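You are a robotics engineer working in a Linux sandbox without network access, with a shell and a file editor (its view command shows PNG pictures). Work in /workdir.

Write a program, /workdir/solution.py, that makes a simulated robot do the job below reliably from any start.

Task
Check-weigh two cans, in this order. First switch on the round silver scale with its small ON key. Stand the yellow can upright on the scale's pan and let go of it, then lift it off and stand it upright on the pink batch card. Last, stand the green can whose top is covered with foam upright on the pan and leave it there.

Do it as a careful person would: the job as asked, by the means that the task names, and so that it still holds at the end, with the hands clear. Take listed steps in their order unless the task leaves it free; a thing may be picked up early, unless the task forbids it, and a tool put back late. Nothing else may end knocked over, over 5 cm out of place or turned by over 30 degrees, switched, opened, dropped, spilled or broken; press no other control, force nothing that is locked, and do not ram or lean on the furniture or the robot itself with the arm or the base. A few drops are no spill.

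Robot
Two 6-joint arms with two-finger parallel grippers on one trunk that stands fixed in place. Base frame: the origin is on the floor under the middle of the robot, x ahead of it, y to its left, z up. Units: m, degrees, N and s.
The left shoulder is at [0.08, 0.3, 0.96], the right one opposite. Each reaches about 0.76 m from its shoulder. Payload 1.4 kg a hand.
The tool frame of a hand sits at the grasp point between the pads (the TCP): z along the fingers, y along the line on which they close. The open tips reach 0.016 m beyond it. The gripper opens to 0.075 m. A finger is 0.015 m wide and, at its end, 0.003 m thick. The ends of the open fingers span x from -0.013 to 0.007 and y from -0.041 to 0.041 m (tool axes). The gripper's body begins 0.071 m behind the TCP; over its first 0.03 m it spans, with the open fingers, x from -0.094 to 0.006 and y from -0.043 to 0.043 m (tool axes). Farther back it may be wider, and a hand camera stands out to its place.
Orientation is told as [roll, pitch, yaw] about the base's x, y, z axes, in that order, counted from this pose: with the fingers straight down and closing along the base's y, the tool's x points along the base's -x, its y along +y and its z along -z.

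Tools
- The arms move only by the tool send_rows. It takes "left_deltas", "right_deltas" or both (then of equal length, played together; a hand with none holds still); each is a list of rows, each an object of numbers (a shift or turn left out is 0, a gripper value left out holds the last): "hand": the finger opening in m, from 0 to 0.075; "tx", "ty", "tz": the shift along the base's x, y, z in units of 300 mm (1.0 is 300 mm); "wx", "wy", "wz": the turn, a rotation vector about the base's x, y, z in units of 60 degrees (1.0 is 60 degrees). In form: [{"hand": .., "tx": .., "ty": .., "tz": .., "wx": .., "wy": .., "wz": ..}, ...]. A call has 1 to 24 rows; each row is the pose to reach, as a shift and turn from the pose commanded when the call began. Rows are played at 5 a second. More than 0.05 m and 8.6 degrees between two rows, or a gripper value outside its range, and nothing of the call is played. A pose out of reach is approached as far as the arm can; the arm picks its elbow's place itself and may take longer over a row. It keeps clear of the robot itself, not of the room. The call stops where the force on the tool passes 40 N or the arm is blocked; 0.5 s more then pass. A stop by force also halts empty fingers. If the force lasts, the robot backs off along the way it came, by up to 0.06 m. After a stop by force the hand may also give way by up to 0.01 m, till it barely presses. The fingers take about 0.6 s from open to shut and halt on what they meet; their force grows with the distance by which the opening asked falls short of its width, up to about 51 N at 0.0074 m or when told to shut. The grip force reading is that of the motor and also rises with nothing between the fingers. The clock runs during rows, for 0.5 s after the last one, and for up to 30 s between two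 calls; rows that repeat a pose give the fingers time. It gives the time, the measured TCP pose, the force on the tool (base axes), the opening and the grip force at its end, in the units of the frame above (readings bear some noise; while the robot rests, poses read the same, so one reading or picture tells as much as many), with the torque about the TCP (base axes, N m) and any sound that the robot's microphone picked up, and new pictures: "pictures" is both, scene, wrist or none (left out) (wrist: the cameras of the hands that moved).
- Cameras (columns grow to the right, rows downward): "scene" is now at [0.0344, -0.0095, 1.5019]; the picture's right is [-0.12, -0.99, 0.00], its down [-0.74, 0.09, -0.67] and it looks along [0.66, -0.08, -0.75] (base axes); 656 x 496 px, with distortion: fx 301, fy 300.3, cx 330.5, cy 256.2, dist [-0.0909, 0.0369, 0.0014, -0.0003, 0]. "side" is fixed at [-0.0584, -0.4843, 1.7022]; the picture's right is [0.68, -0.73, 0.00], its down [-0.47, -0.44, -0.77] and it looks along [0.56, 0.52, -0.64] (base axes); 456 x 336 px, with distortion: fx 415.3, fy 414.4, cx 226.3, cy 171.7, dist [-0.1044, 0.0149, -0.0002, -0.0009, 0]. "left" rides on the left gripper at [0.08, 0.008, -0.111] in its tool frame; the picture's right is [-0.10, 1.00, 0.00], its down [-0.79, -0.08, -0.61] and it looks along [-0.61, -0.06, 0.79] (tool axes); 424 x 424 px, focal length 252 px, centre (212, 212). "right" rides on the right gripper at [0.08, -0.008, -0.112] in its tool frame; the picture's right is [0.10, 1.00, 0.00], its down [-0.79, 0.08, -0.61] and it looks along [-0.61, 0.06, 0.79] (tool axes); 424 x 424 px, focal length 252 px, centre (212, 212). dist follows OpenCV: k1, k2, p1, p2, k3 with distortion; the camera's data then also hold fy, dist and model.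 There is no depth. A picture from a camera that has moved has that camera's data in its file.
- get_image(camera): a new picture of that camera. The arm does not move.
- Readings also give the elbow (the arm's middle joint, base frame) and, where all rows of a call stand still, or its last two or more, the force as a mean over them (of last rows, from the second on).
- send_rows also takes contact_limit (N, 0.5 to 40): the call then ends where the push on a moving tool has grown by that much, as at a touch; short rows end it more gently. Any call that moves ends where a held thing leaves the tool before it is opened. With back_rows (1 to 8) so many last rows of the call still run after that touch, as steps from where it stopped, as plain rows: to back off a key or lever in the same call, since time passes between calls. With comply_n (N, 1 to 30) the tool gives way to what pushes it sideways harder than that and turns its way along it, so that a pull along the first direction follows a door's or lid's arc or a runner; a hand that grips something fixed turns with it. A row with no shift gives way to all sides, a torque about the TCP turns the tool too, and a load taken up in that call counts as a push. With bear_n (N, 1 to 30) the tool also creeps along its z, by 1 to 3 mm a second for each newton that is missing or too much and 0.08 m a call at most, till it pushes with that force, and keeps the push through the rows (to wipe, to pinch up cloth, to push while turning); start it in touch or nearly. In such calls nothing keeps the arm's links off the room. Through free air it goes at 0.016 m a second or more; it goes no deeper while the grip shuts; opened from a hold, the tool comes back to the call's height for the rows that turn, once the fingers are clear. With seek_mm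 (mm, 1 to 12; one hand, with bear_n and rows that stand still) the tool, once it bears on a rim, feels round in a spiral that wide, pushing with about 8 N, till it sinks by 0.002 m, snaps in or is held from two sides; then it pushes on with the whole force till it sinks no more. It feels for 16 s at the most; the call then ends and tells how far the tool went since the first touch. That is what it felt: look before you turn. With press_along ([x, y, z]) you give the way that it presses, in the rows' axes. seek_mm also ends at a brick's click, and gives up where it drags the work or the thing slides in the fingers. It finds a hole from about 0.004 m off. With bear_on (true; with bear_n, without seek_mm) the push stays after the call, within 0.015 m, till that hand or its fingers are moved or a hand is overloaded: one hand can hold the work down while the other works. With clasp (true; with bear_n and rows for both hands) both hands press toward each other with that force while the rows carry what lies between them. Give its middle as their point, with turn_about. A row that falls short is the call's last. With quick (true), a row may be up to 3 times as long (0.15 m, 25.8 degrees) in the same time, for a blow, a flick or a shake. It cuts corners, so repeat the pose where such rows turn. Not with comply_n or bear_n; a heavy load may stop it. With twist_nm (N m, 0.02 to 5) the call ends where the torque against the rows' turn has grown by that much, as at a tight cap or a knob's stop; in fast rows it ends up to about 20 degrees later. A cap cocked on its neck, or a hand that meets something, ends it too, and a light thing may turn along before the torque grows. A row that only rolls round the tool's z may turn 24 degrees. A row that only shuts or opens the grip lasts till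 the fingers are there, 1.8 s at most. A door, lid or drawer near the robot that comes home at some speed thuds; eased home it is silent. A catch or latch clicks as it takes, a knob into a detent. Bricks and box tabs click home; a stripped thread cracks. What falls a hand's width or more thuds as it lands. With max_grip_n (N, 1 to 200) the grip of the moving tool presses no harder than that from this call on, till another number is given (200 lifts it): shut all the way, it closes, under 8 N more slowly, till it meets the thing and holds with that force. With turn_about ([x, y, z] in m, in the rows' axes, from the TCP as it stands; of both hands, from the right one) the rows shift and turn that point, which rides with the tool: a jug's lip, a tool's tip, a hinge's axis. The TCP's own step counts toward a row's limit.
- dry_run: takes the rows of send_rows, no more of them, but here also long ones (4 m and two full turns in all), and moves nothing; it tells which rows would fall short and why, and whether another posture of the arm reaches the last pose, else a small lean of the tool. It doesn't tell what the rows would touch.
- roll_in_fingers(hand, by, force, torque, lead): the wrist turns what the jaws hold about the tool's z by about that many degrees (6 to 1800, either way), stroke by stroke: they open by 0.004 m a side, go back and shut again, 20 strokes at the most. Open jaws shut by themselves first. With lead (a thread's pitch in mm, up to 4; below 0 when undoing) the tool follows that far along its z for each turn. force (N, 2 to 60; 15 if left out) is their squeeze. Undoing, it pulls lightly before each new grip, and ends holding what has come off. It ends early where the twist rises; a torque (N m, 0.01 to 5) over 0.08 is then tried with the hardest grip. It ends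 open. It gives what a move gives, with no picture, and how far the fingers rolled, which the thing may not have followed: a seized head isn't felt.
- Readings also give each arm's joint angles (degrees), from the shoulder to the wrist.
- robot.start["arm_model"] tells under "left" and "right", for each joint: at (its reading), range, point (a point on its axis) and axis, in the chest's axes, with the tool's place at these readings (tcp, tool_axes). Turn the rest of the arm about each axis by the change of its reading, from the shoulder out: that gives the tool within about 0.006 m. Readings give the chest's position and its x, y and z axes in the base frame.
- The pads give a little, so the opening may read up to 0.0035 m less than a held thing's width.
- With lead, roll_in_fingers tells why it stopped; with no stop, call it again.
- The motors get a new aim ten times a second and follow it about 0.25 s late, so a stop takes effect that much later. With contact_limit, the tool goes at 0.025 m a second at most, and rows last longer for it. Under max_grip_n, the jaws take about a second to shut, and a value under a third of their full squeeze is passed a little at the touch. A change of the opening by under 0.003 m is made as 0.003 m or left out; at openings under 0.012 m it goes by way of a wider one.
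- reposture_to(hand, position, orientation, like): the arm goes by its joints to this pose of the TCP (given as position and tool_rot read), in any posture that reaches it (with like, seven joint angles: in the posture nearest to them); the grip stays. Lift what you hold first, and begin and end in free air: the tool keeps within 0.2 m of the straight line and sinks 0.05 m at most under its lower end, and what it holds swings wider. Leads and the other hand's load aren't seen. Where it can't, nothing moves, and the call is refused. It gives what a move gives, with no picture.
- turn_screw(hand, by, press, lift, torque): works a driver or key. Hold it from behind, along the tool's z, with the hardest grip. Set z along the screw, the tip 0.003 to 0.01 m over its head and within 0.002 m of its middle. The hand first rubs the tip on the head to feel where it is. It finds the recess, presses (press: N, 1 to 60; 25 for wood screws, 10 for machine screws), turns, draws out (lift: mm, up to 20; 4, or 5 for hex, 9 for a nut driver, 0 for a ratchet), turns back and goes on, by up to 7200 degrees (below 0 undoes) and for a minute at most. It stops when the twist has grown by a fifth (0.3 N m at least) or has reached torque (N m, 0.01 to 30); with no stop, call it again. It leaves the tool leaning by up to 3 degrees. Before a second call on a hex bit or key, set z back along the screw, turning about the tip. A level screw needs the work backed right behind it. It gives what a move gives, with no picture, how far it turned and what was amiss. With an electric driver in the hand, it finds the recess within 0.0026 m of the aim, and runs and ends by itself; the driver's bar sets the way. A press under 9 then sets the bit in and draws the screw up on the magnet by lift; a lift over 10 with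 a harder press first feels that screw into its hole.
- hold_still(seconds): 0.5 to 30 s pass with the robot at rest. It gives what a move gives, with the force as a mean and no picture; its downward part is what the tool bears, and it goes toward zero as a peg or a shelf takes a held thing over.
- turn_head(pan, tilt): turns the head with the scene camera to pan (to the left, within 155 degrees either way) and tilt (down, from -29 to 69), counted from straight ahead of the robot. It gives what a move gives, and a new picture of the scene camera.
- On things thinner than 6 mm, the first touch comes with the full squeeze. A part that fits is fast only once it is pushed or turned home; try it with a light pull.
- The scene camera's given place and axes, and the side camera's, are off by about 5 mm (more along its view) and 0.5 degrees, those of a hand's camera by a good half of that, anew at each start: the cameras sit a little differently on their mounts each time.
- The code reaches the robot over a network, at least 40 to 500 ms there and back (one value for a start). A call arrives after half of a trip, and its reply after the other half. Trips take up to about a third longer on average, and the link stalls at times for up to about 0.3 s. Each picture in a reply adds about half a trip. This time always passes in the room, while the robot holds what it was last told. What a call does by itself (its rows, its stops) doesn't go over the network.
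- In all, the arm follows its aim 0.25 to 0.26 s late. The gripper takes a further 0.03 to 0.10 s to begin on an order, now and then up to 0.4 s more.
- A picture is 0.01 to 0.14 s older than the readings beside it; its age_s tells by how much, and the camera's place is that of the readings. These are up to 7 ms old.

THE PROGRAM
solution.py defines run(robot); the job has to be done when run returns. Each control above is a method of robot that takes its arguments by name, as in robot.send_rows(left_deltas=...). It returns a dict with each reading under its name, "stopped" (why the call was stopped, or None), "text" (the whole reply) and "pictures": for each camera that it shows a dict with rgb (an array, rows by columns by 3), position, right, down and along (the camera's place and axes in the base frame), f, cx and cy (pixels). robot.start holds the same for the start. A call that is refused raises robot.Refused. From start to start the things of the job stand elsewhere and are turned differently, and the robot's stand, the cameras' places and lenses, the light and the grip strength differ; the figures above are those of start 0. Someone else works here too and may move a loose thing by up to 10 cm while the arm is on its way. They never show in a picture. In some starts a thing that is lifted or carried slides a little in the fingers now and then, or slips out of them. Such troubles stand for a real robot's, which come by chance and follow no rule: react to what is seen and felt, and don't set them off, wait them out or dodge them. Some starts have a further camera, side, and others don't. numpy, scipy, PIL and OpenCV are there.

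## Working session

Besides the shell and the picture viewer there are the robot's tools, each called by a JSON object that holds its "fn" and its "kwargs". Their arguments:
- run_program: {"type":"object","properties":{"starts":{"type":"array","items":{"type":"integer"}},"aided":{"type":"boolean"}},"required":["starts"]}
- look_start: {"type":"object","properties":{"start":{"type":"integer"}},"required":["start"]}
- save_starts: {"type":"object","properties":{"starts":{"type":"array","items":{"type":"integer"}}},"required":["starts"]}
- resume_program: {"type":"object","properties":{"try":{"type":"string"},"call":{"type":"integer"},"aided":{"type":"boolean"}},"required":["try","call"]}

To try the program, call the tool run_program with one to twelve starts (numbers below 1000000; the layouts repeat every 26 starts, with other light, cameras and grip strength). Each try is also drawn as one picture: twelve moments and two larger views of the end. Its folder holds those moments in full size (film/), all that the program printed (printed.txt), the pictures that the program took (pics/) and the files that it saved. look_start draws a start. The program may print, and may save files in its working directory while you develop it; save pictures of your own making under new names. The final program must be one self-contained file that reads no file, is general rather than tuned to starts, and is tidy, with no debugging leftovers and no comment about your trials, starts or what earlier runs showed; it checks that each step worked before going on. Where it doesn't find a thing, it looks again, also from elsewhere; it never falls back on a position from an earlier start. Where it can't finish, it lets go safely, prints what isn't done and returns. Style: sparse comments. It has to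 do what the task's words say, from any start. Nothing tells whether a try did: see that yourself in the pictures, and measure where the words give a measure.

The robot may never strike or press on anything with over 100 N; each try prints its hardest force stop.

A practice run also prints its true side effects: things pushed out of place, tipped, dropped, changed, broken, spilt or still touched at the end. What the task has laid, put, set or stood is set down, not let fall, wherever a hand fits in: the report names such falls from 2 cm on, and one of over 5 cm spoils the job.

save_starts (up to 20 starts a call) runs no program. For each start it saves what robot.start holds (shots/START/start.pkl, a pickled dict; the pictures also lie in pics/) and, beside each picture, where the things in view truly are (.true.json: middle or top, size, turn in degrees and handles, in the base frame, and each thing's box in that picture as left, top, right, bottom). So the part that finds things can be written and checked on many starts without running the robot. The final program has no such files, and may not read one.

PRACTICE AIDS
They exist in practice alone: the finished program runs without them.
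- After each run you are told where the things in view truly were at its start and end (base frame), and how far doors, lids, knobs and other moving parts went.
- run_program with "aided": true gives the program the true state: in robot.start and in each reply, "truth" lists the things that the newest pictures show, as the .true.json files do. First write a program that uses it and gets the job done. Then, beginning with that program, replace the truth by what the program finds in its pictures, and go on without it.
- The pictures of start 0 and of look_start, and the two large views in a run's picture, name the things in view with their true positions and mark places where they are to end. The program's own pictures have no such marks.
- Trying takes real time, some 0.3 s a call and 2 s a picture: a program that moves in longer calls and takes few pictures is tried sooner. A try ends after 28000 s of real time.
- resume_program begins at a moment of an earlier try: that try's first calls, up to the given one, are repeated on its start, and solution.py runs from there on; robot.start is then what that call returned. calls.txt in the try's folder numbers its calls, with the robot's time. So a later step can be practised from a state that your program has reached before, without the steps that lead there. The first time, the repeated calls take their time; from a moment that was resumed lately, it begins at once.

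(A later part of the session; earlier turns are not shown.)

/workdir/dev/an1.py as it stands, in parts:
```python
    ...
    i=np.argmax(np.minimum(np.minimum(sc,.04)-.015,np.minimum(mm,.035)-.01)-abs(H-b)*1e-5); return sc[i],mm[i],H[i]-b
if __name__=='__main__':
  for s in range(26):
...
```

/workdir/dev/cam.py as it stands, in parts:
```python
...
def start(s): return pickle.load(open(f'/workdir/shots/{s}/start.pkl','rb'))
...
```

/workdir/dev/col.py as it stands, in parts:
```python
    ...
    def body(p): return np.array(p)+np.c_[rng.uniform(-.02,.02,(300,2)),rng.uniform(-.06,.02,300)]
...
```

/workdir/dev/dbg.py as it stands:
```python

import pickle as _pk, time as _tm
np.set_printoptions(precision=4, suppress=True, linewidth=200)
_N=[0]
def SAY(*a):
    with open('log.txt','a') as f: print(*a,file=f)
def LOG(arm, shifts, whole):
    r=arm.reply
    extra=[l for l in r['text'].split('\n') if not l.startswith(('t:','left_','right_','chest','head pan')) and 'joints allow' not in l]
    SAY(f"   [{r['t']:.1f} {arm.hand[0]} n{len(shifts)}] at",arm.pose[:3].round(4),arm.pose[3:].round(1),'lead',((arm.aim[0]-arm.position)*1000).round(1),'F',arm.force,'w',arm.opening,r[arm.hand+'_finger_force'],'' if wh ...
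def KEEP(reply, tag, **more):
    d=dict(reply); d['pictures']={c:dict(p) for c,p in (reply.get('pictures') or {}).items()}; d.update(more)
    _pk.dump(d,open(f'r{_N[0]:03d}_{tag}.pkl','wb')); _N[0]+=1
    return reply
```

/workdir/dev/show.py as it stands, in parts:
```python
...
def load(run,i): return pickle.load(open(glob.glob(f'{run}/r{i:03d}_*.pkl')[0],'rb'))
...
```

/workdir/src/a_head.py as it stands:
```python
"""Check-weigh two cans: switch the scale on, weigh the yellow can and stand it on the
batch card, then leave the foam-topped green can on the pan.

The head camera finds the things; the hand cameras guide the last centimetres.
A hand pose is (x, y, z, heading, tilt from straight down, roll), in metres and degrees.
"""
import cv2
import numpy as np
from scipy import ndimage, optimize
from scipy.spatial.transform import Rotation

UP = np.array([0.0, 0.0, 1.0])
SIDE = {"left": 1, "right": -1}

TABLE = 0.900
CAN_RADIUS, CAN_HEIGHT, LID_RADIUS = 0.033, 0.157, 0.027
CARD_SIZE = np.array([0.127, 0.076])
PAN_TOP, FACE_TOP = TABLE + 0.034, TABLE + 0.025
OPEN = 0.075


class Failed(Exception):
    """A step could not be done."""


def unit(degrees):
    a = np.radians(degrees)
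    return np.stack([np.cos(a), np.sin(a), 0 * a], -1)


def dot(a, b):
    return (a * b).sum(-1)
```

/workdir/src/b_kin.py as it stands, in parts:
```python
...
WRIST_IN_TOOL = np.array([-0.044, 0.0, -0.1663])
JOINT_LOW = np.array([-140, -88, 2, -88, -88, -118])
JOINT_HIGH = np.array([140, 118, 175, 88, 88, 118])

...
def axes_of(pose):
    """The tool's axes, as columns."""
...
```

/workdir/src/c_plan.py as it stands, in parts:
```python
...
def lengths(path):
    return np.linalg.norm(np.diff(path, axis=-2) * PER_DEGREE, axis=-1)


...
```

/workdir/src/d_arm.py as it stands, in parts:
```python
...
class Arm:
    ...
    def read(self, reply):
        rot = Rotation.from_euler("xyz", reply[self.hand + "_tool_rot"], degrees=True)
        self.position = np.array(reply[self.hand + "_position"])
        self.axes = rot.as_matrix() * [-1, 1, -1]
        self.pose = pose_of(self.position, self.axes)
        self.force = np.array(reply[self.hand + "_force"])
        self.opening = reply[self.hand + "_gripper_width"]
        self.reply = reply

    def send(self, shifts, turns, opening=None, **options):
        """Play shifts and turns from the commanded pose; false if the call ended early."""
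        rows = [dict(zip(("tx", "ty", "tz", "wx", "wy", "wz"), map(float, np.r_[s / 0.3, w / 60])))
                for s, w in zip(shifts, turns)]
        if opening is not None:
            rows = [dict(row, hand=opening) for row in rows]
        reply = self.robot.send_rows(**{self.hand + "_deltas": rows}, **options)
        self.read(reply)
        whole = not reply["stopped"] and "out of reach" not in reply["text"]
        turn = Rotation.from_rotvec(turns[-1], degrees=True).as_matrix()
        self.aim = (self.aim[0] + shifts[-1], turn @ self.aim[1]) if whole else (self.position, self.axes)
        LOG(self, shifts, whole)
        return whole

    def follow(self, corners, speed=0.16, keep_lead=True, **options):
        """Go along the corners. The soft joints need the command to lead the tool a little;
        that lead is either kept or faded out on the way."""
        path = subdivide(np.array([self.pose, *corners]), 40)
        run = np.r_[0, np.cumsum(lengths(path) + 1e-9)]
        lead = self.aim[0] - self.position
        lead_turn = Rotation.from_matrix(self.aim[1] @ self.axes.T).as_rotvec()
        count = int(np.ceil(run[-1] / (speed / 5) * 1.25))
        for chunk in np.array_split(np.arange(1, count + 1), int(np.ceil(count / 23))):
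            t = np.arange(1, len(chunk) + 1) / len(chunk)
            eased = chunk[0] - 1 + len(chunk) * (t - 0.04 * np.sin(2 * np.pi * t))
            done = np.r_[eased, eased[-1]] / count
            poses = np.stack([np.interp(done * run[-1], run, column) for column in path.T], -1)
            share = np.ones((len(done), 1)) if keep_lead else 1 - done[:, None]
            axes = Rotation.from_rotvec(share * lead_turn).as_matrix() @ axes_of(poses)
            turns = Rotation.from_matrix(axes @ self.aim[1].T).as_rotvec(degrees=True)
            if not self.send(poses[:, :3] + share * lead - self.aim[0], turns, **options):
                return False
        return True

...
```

{"fn": "run_program", "kwargs": {"starts": [2,3,10,16,19,20,22,30], "aided": true}}

```text
start 2: the program crashed; ended at 13 s after 8 calls; force stops 0; side effects: none; picture: runs/005_start2/film.png
truly, at the start (base frame, m): pilsner can middle [0.504, 0.125, 0.978], turned 20.0 degrees; scale pan top [0.652, -0.063, 0.934], turned -90.0 degrees; batch card middle [0.645, 0.165, 0.901], turned -87.0 degrees; foamy dark ale can middle [0.486, 0.336, 0.978], turned 162.0 degrees; can tab middle [0.5, 0.135, 1.054], turned to -0.0 degrees (shut 0.0, open 85.0); can tab middle [0.491, -0.477, 1.054], turned to -0.0 degrees (shut 0.0, open 85.0); dark ale can middle [0.5, -0.473, 0.979], turned 172.0 degrees; dark ale can middle [0.501, -0.406, 0.979], turned -74.0 degrees; near outfeed clamp knob middle [0.402, -0.69, 1.007], turned to 0.0 degrees (shut 0.0, open 180.0); dark ale can middle [0.501, -0.539, 0.979], turned -98.0 degrees; can tab middle [0.508, -0.398, 1.054], turned to -0.0 degrees (shut 0.0, open 85.0); can tab middle [0.508, -0.547, 1.054], turned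 to -0.0 degrees (shut 0.0, open 85.0); can tab middle [0.49, -0.332, 1.054], turned to -0.0 degrees (shut 0.0, open 85.0); can tab middle [0.504, -0.595, 1.054], turned to -0.0 degrees (shut 0.0, open 85.0); dark ale can middle [0.5, -0.329, 0.979], turned 26.0 degrees; dark ale can middle [0.501, -0.606, 0.979], turned -132.0 degrees
truly, at the end (base frame, m): pilsner can middle [0.504, 0.125, 0.978], turned 20.0 degrees; scale pan top [0.652, -0.063, 0.934], turned -90.0 degrees; batch card middle [0.645, 0.165, 0.901], turned -87.0 degrees; foamy dark ale can middle [0.486, 0.336, 0.978], turned 162.0 degrees; can tab middle [0.49, -0.256, 1.054], turned to -0.0 degrees (shut 0.0, open 85.0); can tab middle [0.49, -0.332, 1.054], turned to -0.0 degrees (shut 0.0, open 85.0); can tab middle [0.508, -0.398, 1.054], turned to -0.0 degrees (shut 0.0, open 85.0); can tab middle [0.478, -0.171, 1.054], turned to -0.0 degrees (shut 0.0, open 85.0); dark ale can middle [0.5, -0.329, 0.979], turned 26.0 degrees; dark ale can middle [0.498, -0.25, 0.978], turned 38.0 degrees; can tab middle [0.5, -0.117, 1.054], turned to -0.0 degrees (shut 0.0, open 85.0); dark ale can middle [0.486, -0.179, 0.978], turned 5.0 degrees; dark ale can middle [0.501, -0.406, 0.979], turned -74.0 degrees; can tab middle [0.491, -0.477, 1.054], turned to -0.0 degrees (shut 0.0, open 85.0); dark ale can middle [0.492, -0.109, 0.978], turned 125.0 degrees; dark ale can middle [0.5, -0.473, 0.979], turned 172.0 degrees
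truly, parts that move: can tab turns from 0 (shut) to 85 (open) degrees: -0 at the start, -0 to -0 on the way, -0 at the end; can tab turns from 0 (shut) to 85 (open) degrees: -0 at the start, -0 to -0 on the way, -0 at the end; near outfeed clamp knob turns from 0 (shut) to 180 (open) degrees: 0 at the start, 0 to 0 on the way, 0 at the end; can tab turns from 0 (shut) to 85 (open) degrees: -0 at the start, -0 to -0 on the way, -0 at the end; can tab turns from 0 (shut) to 85 (open) degrees: -0 at the start, -0 to -0 on the way, -0 at the end; can tab turns from 0 (shut) to 85 (open) degrees: -0 at the start, -0 to -0 on the way, -0 at the end; can tab turns from 0 (shut) to 85 (open) degrees: -0 at the start, -0 to -0 on the way, -0 at the end; can tab turns from 0 (shut) to 85 (open) degrees: -0 at the start, -0 to -0 on the way, -0 at the end
Traceback (most recent call last):
  File "solution.py", line 287, in run
    a.travel(p+.055*up,posts)
    ~~~~~~~~^^^^^^^^^^^^^^^^^
  File "solution.py", line 250, in travel
    return self.follow(path[1:], keep_lead=False)
           ~~~~~~~~~~~^^^^^^^^^^^^^^^^^^^^^^^^^^^
  File "solution.py", line 228, in follow
    if not self.send(poses[:, :3] + share * lead - self.aim[0], turns, **options):
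           ~~~~~~~~~^^^^^^^^^^^^^^^^^^^^^^^^^^^^^^^^^^^^^^^^^^^^^^^^^^^^^^^^^^^^^
  File "solution.py", line 204, in send
    reply = self.robot.send_rows(**{self.hand + "_deltas": rows}, **options)
Refused: row 6 steps farther than a row can; nothing moved

start 3: the program crashed; ended at 10 s after 7 calls; force stops 0; side effects: none; picture: runs/005_start3/film.png
truly, at the start (base frame, m): pilsner can middle [0.406, -0.145, 0.978], turned 138.0 degrees; scale pan top [0.552, -0.413, 0.934], turned -90.0 degrees; batch card middle [0.563, -0.255, 0.901], turned -4.0 degrees; foamy dark ale can middle [0.589, -0.124, 0.978], turned -123.0 degrees; can tab middle [0.4, -0.467, 1.054], turned to -0.0 degrees (shut 0.0, open 85.0); dark ale can middle [0.392, -0.459, 0.978], turned 125.0 degrees; dark ale can middle [0.386, -0.529, 0.978], turned 5.0 degrees; can tab middle [0.39, -0.606, 1.054], turned to -0.0 degrees (shut 0.0, open 85.0); dark ale can middle [0.398, -0.6, 0.978], turned 38.0 degrees; dark ale can middle [0.4, -0.679, 0.979], turned 26.0 degrees; dark ale can middle [0.401, -0.756, 0.979], turned -74.0 degrees; can tab middle [0.399, -0.153, 1.054], turned to -0.0 degrees (shut 0.0, open 85.0); digital scale middle [0.566, -0.43, 0.917], turned 41.0 degrees; dark ale can middle [0.4, -0.823, 0.979], turned 172.0 degrees; red stop button middle [0.7, 0.383, 0.967], slid to -0.0 (shut 0.0, open 0.005)
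truly, at the end (base frame, m): pilsner can middle [0.406, -0.145, 0.978], turned 138.0 degrees; scale pan top [0.552, -0.413, 0.934], turned -90.0 degrees; batch card middle [0.563, -0.255, 0.901], turned -4.0 degrees; foamy dark ale can middle [0.589, -0.124, 0.978], turned -123.0 degrees; can tab middle [0.378, -0.521, 1.054], turned to -0.0 degrees (shut 0.0, open 85.0); can tab middle [0.4, -0.467, 1.054], turned to -0.0 degrees (shut 0.0, open 85.0); dark ale can middle [0.392, -0.459, 0.978], turned 125.0 degrees; can tab middle [0.39, -0.606, 1.054], turned to -0.0 degrees (shut 0.0, open 85.0); dark ale can middle [0.386, -0.529, 0.978], turned 5.0 degrees; dark ale can middle [0.398, -0.6, 0.978], turned 38.0 degrees; can tab middle [0.39, -0.682, 1.054], turned to -0.0 degrees (shut 0.0, open 85.0); dark ale can middle [0.4, -0.679, 0.979], turned 26.0 degrees; can tab middle [0.399, -0.153, 1.054], turned to -0.0 degrees (shut 0.0, open 85.0); can tab middle [0.408, -0.748, 1.054], turned to -0.0 degrees (shut 0.0, open 85.0); dark ale can middle [0.401, -0.756, 0.979], turned -74.0 degrees; digital scale middle [0.566, -0.43, 0.917], turned 41.0 degrees
truly, parts that move: can tab turns from 0 (shut) to 85 (open) degrees: -0 at the start, -0 to -0 on the way, -0 at the end; can tab turns from 0 (shut) to 85 (open) degrees: -0 at the start, -0 to -0 on the way, -0 at the end; can tab turns from 0 (shut) to 85 (open) degrees: -0 at the start, -0 to -0 on the way, -0 at the end; red stop button slides from 0 (shut) to 5 (open) mm: -0 at the start, -0 to -0 on the way, -0 at the end; can tab turns from 0 (shut) to 85 (open) degrees: -0 at the start, -0 to -0 on the way, -0 at the end; can tab turns from 0 (shut) to 85 (open) degrees: -0 at the start, -0 to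 -0 on the way, -0 at the end; can tab turns from 0 (shut) to 85 (open) degrees: -0 at the start, -0 to -0 on the way, -0 at the end
Traceback (most recent call last):
  File "solution.py", line 287, in run
    a.travel(p+.055*up,posts)
    ~~~~~~~~^^^^^^^^^^^^^^^^^
  File "solution.py", line 250, in travel
    return self.follow(path[1:], keep_lead=False)
           ~~~~~~~~~~~^^^^^^^^^^^^^^^^^^^^^^^^^^^
  File "solution.py", line 228, in follow
    if not self.send(poses[:, :3] + share * lead - self.aim[0], turns, **options):
           ~~~~~~~~~^^^^^^^^^^^^^^^^^^^^^^^^^^^^^^^^^^^^^^^^^^^^^^^^^^^^^^^^^^^^^
  File "solution.py", line 204, in send
    reply = self.robot.send_rows(**{self.hand + "_deltas": rows}, **options)
Refused: row 8 steps farther than a row can; nothing moved

start 10: the program crashed; ended at 12 s after 7 calls; force stops 0; side effects: none; picture: runs/005_start10/film.png
truly, at the start (base frame, m): scale power key middle [0.576, -0.295, 0.924], slid to -0.0 (shut 0.0, open 0.002); pilsner can middle [0.59, 0.11, 0.978], turned 19.0 degrees; scale pan top [0.552, -0.213, 0.934], turned -90.0 degrees; batch card middle [0.573, -0.027, 0.901], turned -22.0 degrees; foamy dark ale can middle [0.44, 0.138, 0.978], turned 2.0 degrees; can tab middle [0.39, -0.482, 1.054], turned to -0.0 degrees (shut 0.0, open 85.0); can tab middle [0.39, -0.406, 1.054], turned to -0.0 degrees (shut 0.0, open 85.0); dark ale can middle [0.4, -0.479, 0.979], turned 26.0 degrees; dark ale can middle [0.398, -0.4, 0.978], turned 38.0 degrees; can tab middle [0.408, -0.548, 1.054], turned to -0.0 degrees (shut 0.0, open 85.0); dark ale can middle [0.401, -0.556, 0.979], turned -74.0 degrees; can tab middle [0.378, -0.321, 1.054], turned to -0.0 degrees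 (shut 0.0, open 85.0); dark ale can middle [0.386, -0.329, 0.978], turned 5.0 degrees; can tab middle [0.391, -0.627, 1.054], turned to -0.0 degrees (shut 0.0, open 85.0); dark ale can middle [0.4, -0.623, 0.979], turned 172.0 degrees; can tab middle [0.4, -0.267, 1.054], turned to -0.0 degrees (shut 0.0, open 85.0)
truly, at the end (base frame, m): pilsner can middle [0.59, 0.11, 0.978], turned 19.0 degrees; scale pan top [0.552, -0.213, 0.934], turned -90.0 degrees; batch card middle [0.573, -0.027, 0.901], turned -22.0 degrees; foamy dark ale can middle [0.44, 0.138, 0.978], turned 2.0 degrees; can tab middle [0.39, -0.482, 1.054], turned to -0.0 degrees (shut 0.0, open 85.0); can tab middle [0.39, -0.406, 1.054], turned to -0.0 degrees (shut 0.0, open 85.0); can tab middle [0.408, -0.548, 1.054], turned to -0.0 degrees (shut 0.0, open 85.0); can tab middle [0.378, -0.321, 1.054], turned to -0.0 degrees (shut 0.0, open 85.0); dark ale can middle [0.4, -0.479, 0.979], turned 26.0 degrees; dark ale can middle [0.398, -0.4, 0.978], turned 38.0 degrees; can tab middle [0.391, -0.627, 1.054], turned to -0.0 degrees (shut 0.0, open 85.0); dark ale can middle [0.401, -0.556, 0.979], turned -74.0 degrees; dark ale can middle [0.386, -0.329, 0.978], turned 5.0 degrees; can tab middle [0.4, -0.267, 1.054], turned to -0.0 degrees (shut 0.0, open 85.0); dark ale can middle [0.4, -0.623, 0.979], turned 172.0 degrees; can tab middle [0.408, -0.697, 1.054], turned to -0.0 degrees (shut 0.0, open 85.0)
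truly, parts that move: scale power key slides from 0 (shut) to 2 (open) mm: -0 at the start, -0 to -0 on the way, -0 at the end; can tab turns from 0 (shut) to 85 (open) degrees: -0 at the start, -0 to -0 on the way, -0 at the end; can tab turns from 0 (shut) to 85 (open) degrees: -0 at the start, -0 to -0 on the way, -0 at the end; can tab turns from 0 (shut) to 85 (open) degrees: -0 at the start, -0 to -0 on the way, -0 at the end; can tab turns from 0 (shut) to 85 (open) degrees: -0 at the start, -0 to -0 on the way, -0 at the end; can tab turns from 0 (shut) to 85 (open) degrees: -0 at the start, -0 to -0 on the way, -0 at the end; can tab turns from 0 (shut) to 85 (open) degrees: -0 at the start, -0 to -0 on the way, -0 at the end; can tab turns from 0 (shut) to 85 (open) degrees: -0 at the start, -0 to -0 on the way, -0 at the end
Traceback (most recent call last):
  File "solution.py", line 287, in run
    a.travel(p+.055*up,posts)
    ~~~~~~~~^^^^^^^^^^^^^^^^^
  File "solution.py", line 250, in travel
    return self.follow(path[1:], keep_lead=False)
           ~~~~~~~~~~~^^^^^^^^^^^^^^^^^^^^^^^^^^^
  File "solution.py", line 228, in follow
    if not self.send(poses[:, :3] + share * lead - self.aim[0], turns, **options):
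           ~~~~~~~~~^^^^^^^^^^^^^^^^^^^^^^^^^^^^^^^^^^^^^^^^^^^^^^^^^^^^^^^^^^^^^
  File "solution.py", line 204, in send
    reply = self.robot.send_rows(**{self.hand + "_deltas": rows}, **options)
Refused: row 7 steps farther than a row can; nothing moved

start 16: the program crashed; ended at 17 s after 8 calls; force stops 0; side effects: none; picture: runs/005_start16/film.png
truly, at the start (base frame, m): pilsner can middle [0.518, 0.111, 0.978], turned -134.0 degrees; scale pan top [0.652, -0.113, 0.934], turned -90.0 degrees; batch card middle [0.666, 0.098, 0.901], turned -25.0 degrees; foamy dark ale can middle [0.623, 0.216, 0.978], turned 66.0 degrees; dark ale can middle [0.486, -0.229, 0.978], turned 5.0 degrees; dark ale can middle [0.498, -0.3, 0.978], turned 38.0 degrees; dark ale can middle [0.492, -0.159, 0.978], turned 125.0 degrees; can tab middle [0.478, -0.221, 1.054], turned to -0.0 degrees (shut 0.0, open 85.0); dark ale can middle [0.5, -0.379, 0.979], turned 26.0 degrees; can tab middle [0.49, -0.306, 1.054], turned to -0.0 degrees (shut 0.0, open 85.0); can tab middle [0.5, -0.167, 1.054], turned to -0.0 degrees (shut 0.0, open 85.0); can tab middle [0.49, -0.382, 1.054], turned to -0.0 degrees (shut 0.0, open 85.0); can tab middle [0.526, 0.104, 1.054], turned to -0.0 degrees (shut 0.0, open 85.0); dark ale can middle [0.501, -0.456, 0.979], turned -74.0 degrees; can tab middle [0.508, -0.448, 1.054], turned to -0.0 degrees (shut 0.0, open 85.0); dark ale can middle [0.5, -0.523, 0.979], turned 172.0 degrees
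truly, at the end (base frame, m): pilsner can middle [0.518, 0.111, 0.978], turned -134.0 degrees; scale pan top [0.652, -0.113, 0.934], turned -90.0 degrees; batch card middle [0.666, 0.098, 0.901], turned -25.0 degrees; foamy dark ale can middle [0.623, 0.216, 0.978], turned 66.0 degrees; can tab middle [0.49, -0.306, 1.054], turned to -0.0 degrees (shut 0.0, open 85.0); can tab middle [0.478, -0.221, 1.054], turned to -0.0 degrees (shut 0.0, open 85.0); can tab middle [0.5, -0.167, 1.054], turned to -0.0 degrees (shut 0.0, open 85.0); can tab middle [0.49, -0.382, 1.054], turned to -0.0 degrees (shut 0.0, open 85.0); dark ale can middle [0.498, -0.3, 0.978], turned 38.0 degrees; dark ale can middle [0.486, -0.229, 0.978], turned 5.0 degrees; dark ale can middle [0.492, -0.159, 0.978], turned 125.0 degrees; dark ale can middle [0.5, -0.379, 0.979], turned 26.0 degrees; can tab middle [0.508, -0.448, 1.054], turned to -0.0 degrees (shut 0.0, open 85.0); dark ale can middle [0.501, -0.456, 0.979], turned -74.0 degrees; dark ale can middle [0.5, -0.523, 0.979], turned 172.0 degrees; digital scale middle [0.666, -0.13, 0.917], turned 41.0 degrees
truly, parts that move: can tab turns from 0 (shut) to 85 (open) degrees: -0 at the start, -0 to -0 on the way, -0 at the end; can tab turns from 0 (shut) to 85 (open) degrees: -0 at the start, -0 to -0 on the way, -0 at the end; can tab turns from 0 (shut) to 85 (open) degrees: -0 at the start, -0 to -0 on the way, -0 at the end; can tab turns from 0 (shut) to 85 (open) degrees: -0 at the start, -0 to -0 on the way, -0 at the end; can tab turns from 0 (shut) to 85 (open) degrees: -0 at the start, -0 to -0 on the way, -0 at the end; can tab turns from 0 (shut) to 85 (open) degrees: -0 at the start, -0 to -0 on the way, -0 at the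 end; can tab turns from 0 (shut) to 85 (open) degrees: -0 at the start, -0 to -0 on the way, -0 at the end; can tab turns from 0 (shut) to 85 (open) degrees: -0 at the start, -0 to -0 on the way, -0 at the end
Traceback (most recent call last):
  File "solution.py", line 287, in run
    a.travel(p+.055*up,posts)
    ~~~~~~~~^^^^^^^^^^^^^^^^^
  File "solution.py", line 250, in travel
    return self.follow(path[1:], keep_lead=False)
           ~~~~~~~~~~~^^^^^^^^^^^^^^^^^^^^^^^^^^^
  File "solution.py", line 228, in follow
    if not self.send(poses[:, :3] + share * lead - self.aim[0], turns, **options):
           ~~~~~~~~~^^^^^^^^^^^^^^^^^^^^^^^^^^^^^^^^^^^^^^^^^^^^^^^^^^^^^^^^^^^^^
  File "solution.py", line 204, in send
    reply = self.robot.send_rows(**{self.hand + "_deltas": rows}, **options)
Refused: row 5 steps farther than a row can; nothing moved

start 19: the program crashed; ended at 11 s after 7 calls; force stops 0; side effects: none; picture: runs/005_start19/film.png
truly, at the start (base frame, m): scale power key middle [0.576, -0.295, 0.924], slid to -0.0 (shut 0.0, open 0.002); pilsner can middle [0.47, -0.015, 0.978], turned 79.0 degrees; scale pan top [0.552, -0.213, 0.934], turned -90.0 degrees; batch card middle [0.583, 0.035, 0.901], turned 74.0 degrees; foamy dark ale can middle [0.395, 0.09, 0.978], turned 84.0 degrees; can tab middle [0.39, -0.482, 1.054], turned to -0.0 degrees (shut 0.0, open 85.0); can tab middle [0.39, -0.406, 1.054], turned to -0.0 degrees (shut 0.0, open 85.0); dark ale can middle [0.4, -0.479, 0.979], turned 26.0 degrees; dark ale can middle [0.398, -0.4, 0.978], turned 38.0 degrees; can tab middle [0.408, -0.548, 1.054], turned to -0.0 degrees (shut 0.0, open 85.0); dark ale can middle [0.401, -0.556, 0.979], turned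 -74.0 degrees; can tab middle [0.378, -0.321, 1.054], turned to -0.0 degrees (shut 0.0, open 85.0); dark ale can middle [0.386, -0.329, 0.978], turned 5.0 degrees; can tab middle [0.391, -0.627, 1.054], turned to -0.0 degrees (shut 0.0, open 85.0); dark ale can middle [0.4, -0.623, 0.979], turned 172.0 degrees; can tab middle [0.4, -0.267, 1.054], turned to -0.0 degrees (shut 0.0, open 85.0)
truly, at the end (base frame, m): scale power key middle [0.576, -0.295, 0.924], slid to -0.0 (shut 0.0, open 0.002); pilsner can middle [0.47, -0.015, 0.978], turned 79.0 degrees; scale pan top [0.552, -0.213, 0.934], turned -90.0 degrees; batch card middle [0.583, 0.035, 0.901], turned 74.0 degrees; foamy dark ale can middle [0.395, 0.09, 0.978], turned 84.0 degrees; can tab middle [0.39, -0.482, 1.054], turned to -0.0 degrees (shut 0.0, open 85.0); can tab middle [0.39, -0.406, 1.054], turned to -0.0 degrees (shut 0.0, open 85.0); can tab middle [0.408, -0.548, 1.054], turned to -0.0 degrees (shut 0.0, open 85.0); can tab middle [0.378, -0.321, 1.054], turned to -0.0 degrees (shut 0.0, open 85.0); dark ale can middle [0.4, -0.479, 0.979], turned 26.0 degrees; can tab middle [0.391, -0.627, 1.054], turned to -0.0 degrees (shut 0.0, open 85.0); dark ale can middle [0.398, -0.4, 0.978], turned 38.0 degrees; dark ale can middle [0.401, -0.556, 0.979], turned -74.0 degrees; dark ale can middle [0.386, -0.329, 0.978], turned 5.0 degrees; can tab middle [0.4, -0.267, 1.054], turned to -0.0 degrees (shut 0.0, open 85.0); dark ale can middle [0.4, -0.623, 0.979], turned 172.0 degrees
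truly, parts that move: scale power key slides from 0 (shut) to 2 (open) mm: -0 at the start, -0 to -0 on the way, -0 at the end; can tab turns from 0 (shut) to 85 (open) degrees: -0 at the start, -0 to -0 on the way, -0 at the end; can tab turns from 0 (shut) to 85 (open) degrees: -0 at the start, -0 to -0 on the way, -0 at the end; can tab turns from 0 (shut) to 85 (open) degrees: -0 at the start, -0 to -0 on the way, -0 at the end; can tab turns from 0 (shut) to 85 (open) degrees: -0 at the start, -0 to -0 on the way, -0 at the end; can tab turns from 0 (shut) to 85 (open) degrees: -0 at the start, -0 to -0 on the way, -0 at the end; can tab turns from 0 (shut) to 85 (open) degrees: -0 at the start, -0 to -0 on the way, -0 at the end
Traceback (most recent call last):
  File "solution.py", line 287, in run
    a.travel(p+.055*up,posts)
    ~~~~~~~~^^^^^^^^^^^^^^^^^
  File "solution.py", line 250, in travel
    return self.follow(path[1:], keep_lead=False)
           ~~~~~~~~~~~^^^^^^^^^^^^^^^^^^^^^^^^^^^
  File "solution.py", line 228, in follow
    if not self.send(poses[:, :3] + share * lead - self.aim[0], turns, **options):
           ~~~~~~~~~^^^^^^^^^^^^^^^^^^^^^^^^^^^^^^^^^^^^^^^^^^^^^^^^^^^^^^^^^^^^^
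  File "solution.py", line 204, in send
    reply = self.robot.send_rows(**{self.hand + "_deltas": rows}, **options)
Refused: row 7 steps farther than a row can; nothing moved

start 20: the program crashed; ended at 16 s after 8 calls; force stops 0; side effects: none; picture: runs/005_start20/film.png
truly, at the start (base frame, m): scale power key middle [0.676, -0.195, 0.924], slid to -0.0 (shut 0.0, open 0.002); pilsner can middle [0.672, 0.188, 0.978], turned -118.0 degrees; scale pan top [0.652, -0.113, 0.934], turned -90.0 degrees; batch card middle [0.697, 0.06, 0.901], turned 0.0 degrees; foamy dark ale can middle [0.505, 0.321, 0.978], turned 156.0 degrees; dark ale can middle [0.486, -0.229, 0.978], turned 5.0 degrees; dark ale can middle [0.498, -0.3, 0.978], turned 38.0 degrees; dark ale can middle [0.492, -0.159, 0.978], turned 125.0 degrees; can tab middle [0.478, -0.221, 1.054], turned to -0.0 degrees (shut 0.0, open 85.0); dark ale can middle [0.5, -0.379, 0.979], turned 26.0 degrees; can tab middle [0.49, -0.306, 1.054], turned to -0.0 degrees (shut 0.0, open 85.0); can tab middle [0.5, -0.167, 1.054], turned to -0.0 degrees (shut 0.0, open 85.0); can tab middle [0.49, -0.382, 1.054], turned to -0.0 degrees (shut 0.0, open 85.0); dark ale can middle [0.501, -0.456, 0.979], turned -74.0 degrees; can tab middle [0.508, -0.448, 1.054], turned to -0.0 degrees (shut 0.0, open 85.0); dark ale can middle [0.5, -0.523, 0.979], turned 172.0 degrees
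truly, at the end (base frame, m): scale power key middle [0.676, -0.195, 0.924], slid to -0.0 (shut 0.0, open 0.002); pilsner can middle [0.672, 0.188, 0.978], turned -118.0 degrees; scale pan top [0.652, -0.113, 0.934], turned -90.0 degrees; batch card middle [0.697, 0.06, 0.901], turned 0.0 degrees; foamy dark ale can middle [0.505, 0.321, 0.978], turned 156.0 degrees; can tab middle [0.49, -0.306, 1.054], turned to -0.0 degrees (shut 0.0, open 85.0); can tab middle [0.478, -0.221, 1.054], turned to -0.0 degrees (shut 0.0, open 85.0); can tab middle [0.5, -0.167, 1.054], turned to -0.0 degrees (shut 0.0, open 85.0); can tab middle [0.49, -0.382, 1.054], turned to -0.0 degrees (shut 0.0, open 85.0); dark ale can middle [0.498, -0.3, 0.978], turned 38.0 degrees; dark ale can middle [0.486, -0.229, 0.978], turned 5.0 degrees; dark ale can middle [0.5, -0.379, 0.979], turned 26.0 degrees; dark ale can middle [0.492, -0.159, 0.978], turned 125.0 degrees; can tab middle [0.508, -0.448, 1.054], turned to -0.0 degrees (shut 0.0, open 85.0); dark ale can middle [0.501, -0.456, 0.979], turned -74.0 degrees; dark ale can middle [0.5, -0.523, 0.979], turned 172.0 degrees
truly, parts that move: scale power key slides from 0 (shut) to 2 (open) mm: -0 at the start, -0 to -0 on the way, -0 at the end; can tab turns from 0 (shut) to 85 (open) degrees: -0 at the start, -0 to -0 on the way, -0 at the end; can tab turns from 0 (shut) to 85 (open) degrees: -0 at the start, -0 to -0 on the way, -0 at the end; can tab turns from 0 (shut) to 85 (open) degrees: -0 at the start, -0 to -0 on the way, -0 at the end; can tab turns from 0 (shut) to 85 (open) degrees: -0 at the start, -0 to -0 on the way, -0 at the end; can tab turns from 0 (shut) to 85 (open) degrees: -0 at the start, -0 to -0 on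 the way, -0 at the end; can tab turns from 0 (shut) to 85 (open) degrees: -0 at the start, -0 to -0 on the way, -0 at the end; can tab turns from 0 (shut) to 85 (open) degrees: -0 at the start, -0 to -0 on the way, -0 at the end
Traceback (most recent call last):
  File "solution.py", line 287, in run
    a.travel(p+.055*up,posts)
    ~~~~~~~~^^^^^^^^^^^^^^^^^
  File "solution.py", line 250, in travel
    return self.follow(path[1:], keep_lead=False)
           ~~~~~~~~~~~^^^^^^^^^^^^^^^^^^^^^^^^^^^
  File "solution.py", line 228, in follow
    if not self.send(poses[:, :3] + share * lead - self.aim[0], turns, **options):
           ~~~~~~~~~^^^^^^^^^^^^^^^^^^^^^^^^^^^^^^^^^^^^^^^^^^^^^^^^^^^^^^^^^^^^^
  File "solution.py", line 204, in send
    reply = self.robot.send_rows(**{self.hand + "_deltas": rows}, **options)
Refused: row 5 steps farther than a row can; nothing moved

start 22: the program ran to its end; ended at 60 s after 41 calls; force stops 0; side effects: none; picture: runs/005_start22/film.png
truly, at the start (base frame, m): scale power key middle [0.676, -0.245, 0.924], slid to -0.0 (shut 0.0, open 0.002); pilsner can middle [0.494, 0.09, 0.978], turned -148.0 degrees; scale pan top [0.652, -0.163, 0.934], turned -90.0 degrees; batch card middle [0.689, 0.123, 0.901], turned 84.0 degrees; foamy dark ale can middle [0.489, 0.219, 0.978], turned 90.0 degrees; dark ale can middle [0.486, -0.279, 0.978], turned 5.0 degrees; dark ale can middle [0.498, -0.35, 0.978], turned 38.0 degrees; dark ale can middle [0.492, -0.209, 0.978], turned 125.0 degrees; can tab middle [0.478, -0.271, 1.054], turned to -0.0 degrees (shut 0.0, open 85.0); dark ale can middle [0.5, -0.429, 0.979], turned 26.0 degrees; can tab middle [0.49, -0.356, 1.054], turned to -0.0 degrees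 (shut 0.0, open 85.0); can tab middle [0.5, -0.217, 1.054], turned to -0.0 degrees (shut 0.0, open 85.0); can tab middle [0.49, -0.432, 1.054], turned to -0.0 degrees (shut 0.0, open 85.0); dark ale can middle [0.501, -0.506, 0.979], turned -74.0 degrees; can tab middle [0.508, -0.498, 1.054], turned to -0.0 degrees (shut 0.0, open 85.0); can tab middle [0.5, 0.081, 1.054], turned to -0.0 degrees (shut 0.0, open 85.0)
truly, at the end (base frame, m): scale power key middle [0.676, -0.245, 0.924], slid to -0.0 (shut 0.0, open 0.002); pilsner can middle [0.494, 0.09, 0.978], turned -148.0 degrees; scale pan top [0.652, -0.163, 0.934], turned -90.0 degrees; batch card middle [0.689, 0.123, 0.901], turned 84.0 degrees; foamy dark ale can middle [0.489, 0.219, 0.978], turned 90.0 degrees; can tab middle [0.49, -0.432, 1.054], turned to -0.0 degrees (shut 0.0, open 85.0); can tab middle [0.508, -0.498, 1.054], turned to -0.0 degrees (shut 0.0, open 85.0); can tab middle [0.49, -0.356, 1.054], turned to -0.0 degrees (shut 0.0, open 85.0); can tab middle [0.491, -0.577, 1.054], turned to -0.0 degrees (shut 0.0, open 85.0); dark ale can middle [0.5, -0.429, 0.979], turned 26.0 degrees; dark ale can middle [0.501, -0.506, 0.979], turned -74.0 degrees; can tab middle [0.478, -0.271, 1.054], turned to -0.0 degrees (shut 0.0, open 85.0); dark ale can middle [0.498, -0.35, 0.978], turned 38.0 degrees; dark ale can middle [0.5, -0.573, 0.979], turned 172.0 degrees; can tab middle [0.508, -0.647, 1.054], turned to -0.0 degrees (shut 0.0, open 85.0); dark ale can middle [0.486, -0.279, 0.978], turned 5.0 degrees
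truly, parts that move: scale power key slides from 0 (shut) to 2 (open) mm: -0 at the start, -0 to -0 on the way, -0 at the end; can tab turns from 0 (shut) to 85 (open) degrees: -0 at the start, -0 to -0 on the way, -0 at the end; can tab turns from 0 (shut) to 85 (open) degrees: -0 at the start, -0 to -0 on the way, -0 at the end; can tab turns from 0 (shut) to 85 (open) degrees: -0 at the start, -0 to -0 on the way, -0 at the end; can tab turns from 0 (shut) to 85 (open) degrees: -0 at the start, -0 to -0 on the way, -0 at the end; can tab turns from 0 (shut) to 85 (open) degrees: -0 at the start, -0 to -0 on the way, -0 at the end; can tab turns from 0 (shut) to 85 (open) degrees: -0 at the start, -0 to -0 on the way, -0 at the end; can tab turns from 0 (shut) to 85 (open) degrees: -0 at the start, -0 to -0 on the way, -0 at the end

start 30: the program crashed; ended at 11 s after 7 calls; force stops 0; side effects: none; picture: runs/005_start30/film.png
truly, at the start (base frame, m): scale power key middle [0.576, -0.295, 0.924], slid to -0.0 (shut 0.0, open 0.002); pilsner can middle [0.395, 0.086, 0.978], turned 40.0 degrees; scale pan top [0.552, -0.213, 0.934], turned -90.0 degrees; batch card middle [0.597, -0.04, 0.901], turned 0.0 degrees; foamy dark ale can middle [0.593, 0.094, 0.978], turned 28.0 degrees; can tab middle [0.39, -0.482, 1.054], turned to -0.0 degrees (shut 0.0, open 85.0); can tab middle [0.39, -0.406, 1.054], turned to -0.0 degrees (shut 0.0, open 85.0); dark ale can middle [0.4, -0.479, 0.979], turned 26.0 degrees; dark ale can middle [0.398, -0.4, 0.978], turned 38.0 degrees; can tab middle [0.408, -0.548, 1.054], turned to -0.0 degrees (shut 0.0, open 85.0); dark ale can middle [0.401, -0.556, 0.979], turned -74.0 degrees;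 can tab middle [0.378, -0.321, 1.054], turned to -0.0 degrees (shut 0.0, open 85.0); dark ale can middle [0.386, -0.329, 0.978], turned 5.0 degrees; can tab middle [0.391, -0.627, 1.054], turned to -0.0 degrees (shut 0.0, open 85.0); can tab middle [0.388, 0.094, 1.054], turned to -0.0 degrees (shut 0.0, open 85.0); dark ale can middle [0.4, -0.623, 0.979], turned 172.0 degrees
truly, at the end (base frame, m): scale power key middle [0.576, -0.295, 0.924], slid to -0.0 (shut 0.0, open 0.002); pilsner can middle [0.395, 0.086, 0.978], turned 40.0 degrees; scale pan top [0.552, -0.213, 0.934], turned -90.0 degrees; batch card middle [0.597, -0.04, 0.901], turned 0.0 degrees; foamy dark ale can middle [0.593, 0.094, 0.978], turned 28.0 degrees; can tab middle [0.39, -0.482, 1.054], turned to -0.0 degrees (shut 0.0, open 85.0); can tab middle [0.39, -0.406, 1.054], turned to -0.0 degrees (shut 0.0, open 85.0); can tab middle [0.408, -0.548, 1.054], turned to -0.0 degrees (shut 0.0, open 85.0); can tab middle [0.378, -0.321, 1.054], turned to -0.0 degrees (shut 0.0, open 85.0); dark ale can middle [0.4, -0.479, 0.979], turned 26.0 degrees; can tab middle [0.391, -0.627, 1.054], turned to -0.0 degrees (shut 0.0, open 85.0); dark ale can middle [0.398, -0.4, 0.978], turned 38.0 degrees; dark ale can middle [0.401, -0.556, 0.979], turned -74.0 degrees; dark ale can middle [0.386, -0.329, 0.978], turned 5.0 degrees; can tab middle [0.4, -0.267, 1.054], turned to -0.0 degrees (shut 0.0, open 85.0); dark ale can middle [0.4, -0.623, 0.979], turned 172.0 degrees
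truly, parts that move: scale power key slides from 0 (shut) to 2 (open) mm: -0 at the start, -0 to -0 on the way, -0 at the end; can tab turns from 0 (shut) to 85 (open) degrees: -0 at the start, -0 to -0 on the way, -0 at the end; can tab turns from 0 (shut) to 85 (open) degrees: -0 at the start, -0 to -0 on the way, -0 at the end; can tab turns from 0 (shut) to 85 (open) degrees: -0 at the start, -0 to -0 on the way, -0 at the end; can tab turns from 0 (shut) to 85 (open) degrees: -0 at the start, -0 to -0 on the way, -0 at the end; can tab turns from 0 (shut) to 85 (open) degrees: -0 at the start, -0 to -0 on the way, -0 at the end; can tab turns from 0 (shut) to 85 (open) degrees: -0 at the start, -0 to -0 on the way, -0 at the end; can tab turns from 0 (shut) to 85 (open) degrees: -0 at the start, -0 to -0 on the way, -0 at the end
Traceback (most recent call last):
  File "solution.py", line 287, in run
    a.travel(p+.055*up,posts)
    ~~~~~~~~^^^^^^^^^^^^^^^^^
  File "solution.py", line 250, in travel
    return self.follow(path[1:], keep_lead=False)
           ~~~~~~~~~~~^^^^^^^^^^^^^^^^^^^^^^^^^^^
  File "solution.py", line 228, in follow
    if not self.send(poses[:, :3] + share * lead - self.aim[0], turns, **options):
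           ~~~~~~~~~^^^^^^^^^^^^^^^^^^^^^^^^^^^^^^^^^^^^^^^^^^^^^^^^^^^^^^^^^^^^^
  File "solution.py", line 204, in send
    reply = self.robot.send_rows(**{self.hand + "_deltas": rows}, **options)
Refused: row 7 steps farther than a row can; nothing moved
```

```bash
cd /workdir; python3 - <<'E'
s=open('src/d_arm.py').read()
old=s[s.index("        run = np.r_[0, np.cumsum(lengths(path)"):s.index("        lead = self.aim[0]")]
s=s.replace(old,"""        turned = Rotation.from_matrix(axes_of(path))
        steps = np.maximum(np.linalg.norm(np.diff(path[:, :3], axis=0), axis=1),
                           0.25 * (turned[1:] * turned[:-1].inv()).magnitude())
        run = np.r_[0, np.cumsum(steps + 1e-9)]
""").replace("speed=0.16","speed=0.15")
open('src/d_arm.py','w').write(s)
E
cat > dev/mock.py <<'E'
"""kinematic mock: checks row limits and reach"""
import pickle, json, glob, numpy as np, runpy, sys, os, time
from scipy.spatial.transform import Rotation as Ro
class Refused(Exception): pass
class Mock:
    Refused=Refused
    def __init__(s,k,ns):
        s.ns=ns; s.start=pickle.load(open(f'/workdir/shots/{k}/start.pkl','rb'))
        s.truth=[t for f in glob.glob(f'/workdir/shots/{k}/pics/*.true.json') for t in json.load(open(f))['things']]
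        s.start['truth']=s.truth; s.st=dict(s.start); s.t=0; s.calls=0
        s.P={h:(np.array(s.start[h+'_position']),Ro.from_euler('xyz',s.start[h+'_tool_rot'],degrees=True).as_matrix()*[-1,1,-1]) for h in ('left','right')}
    def reply(s,text=''):
        r=dict(s.st); r['t']=s.t; r['text']=text; s.calls+=1
        for h,(p,R) in s.P.items():
            r[h+'_position']=list(p); r[h+'_tool_rot']=list(Ro.from_matrix(R*[-1,1,-1]).as_euler('xyz',degrees=True))
        return r
    def send_rows(s,left_deltas=None,right_deltas=None,**kw):
        text=''
        for h,rows in (('left',left_deltas),('right',right_deltas)):
            if not rows: continue
            if not 1<=len(rows)<=24: raise Refused('rows')
            p0,R0=s.P[h]; p,R=p0,R0
            for r in rows:
                p1=p0+.3*np.array([r.get(k,0) for k in ('tx','ty','tz')]); R1=Ro.from_rotvec(60*np.array([r.get(k,0) for k in ('wx','wy','wz')]),degrees=True).as_matrix()@R0
                if np.linalg.norm(p1-p)>.05 or np.degrees(Ro.from_matrix(R1@R.T).magnitude())>8.6: raise Refused('step')
                q,m,_,_=s.ns['posture'](h,p1,R1)
                if m<0 or (q<s.ns['JOINT_LOW']).any() or (q>s.ns['JOINT_HIGH']).any(): text='out of reach'; print('   OUT OF REACH',h,p1,q.round(),m); break
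                p,R=p1,R1
                if 'hand' in r: s.st[h+'_gripper_width']=r['hand']
            s.P[h]=(p,R); s.t+=.2*len(rows)+.7
        return s.reply(text)
    def get_image(s,camera): return s.reply()
    def turn_head(s,pan,tilt): return s.reply()
    def hold_still(s,seconds): s.t+=seconds; return s.reply()
if __name__=='__main__':
    os.makedirs('/tmp/mock',exist_ok=True); os.chdir('/tmp/mock')
    for k in map(int,sys.argv[1:]):
        ns=runpy.run_path('/workdir/solution.py'); m=Mock(k,ns); t=time.time(); ns['run'](m); print(k,'ok',round(m.t),m.calls,'cpu',round(time.time()-t,1))
E
cat src/a_head.py src/b_kin.py src/c_plan.py src/d_arm.py dev/dbg.py dev/e2.py > solution.py; python3 dev/mock.py 2 3 10 16 19 20 30; grep least /tmp/mock/log.txt | awk '{print $(NF-1)}' | tr '\n' ' '
```

```text
2 ok 62 40 cpu 2.3
3 ok 58 38 cpu 1.2
10 ok 59 40 cpu 2.6
16 ok 59 38 cpu 1.3
19 ok 56 38 cpu 2.5
20 ok 59 38 cpu 2.4
30 ok 57 38 cpu 1.2
0.018 0.018 0.037 0.037 0.044 0.044 0.033 0.033 0.044 0.044 0.027 0.027 0.036 0.035 0.038 0.039 0.044 0.044 0.02 0.02 0.043 0.043 0.044 0.044 0.036 0.035 0.037 0.037 0.028 0.028 0.02 0.02 0.034 0.034 0.042 0.042 0.036 0.035 0.044 0.044 0.044 0.044 
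```

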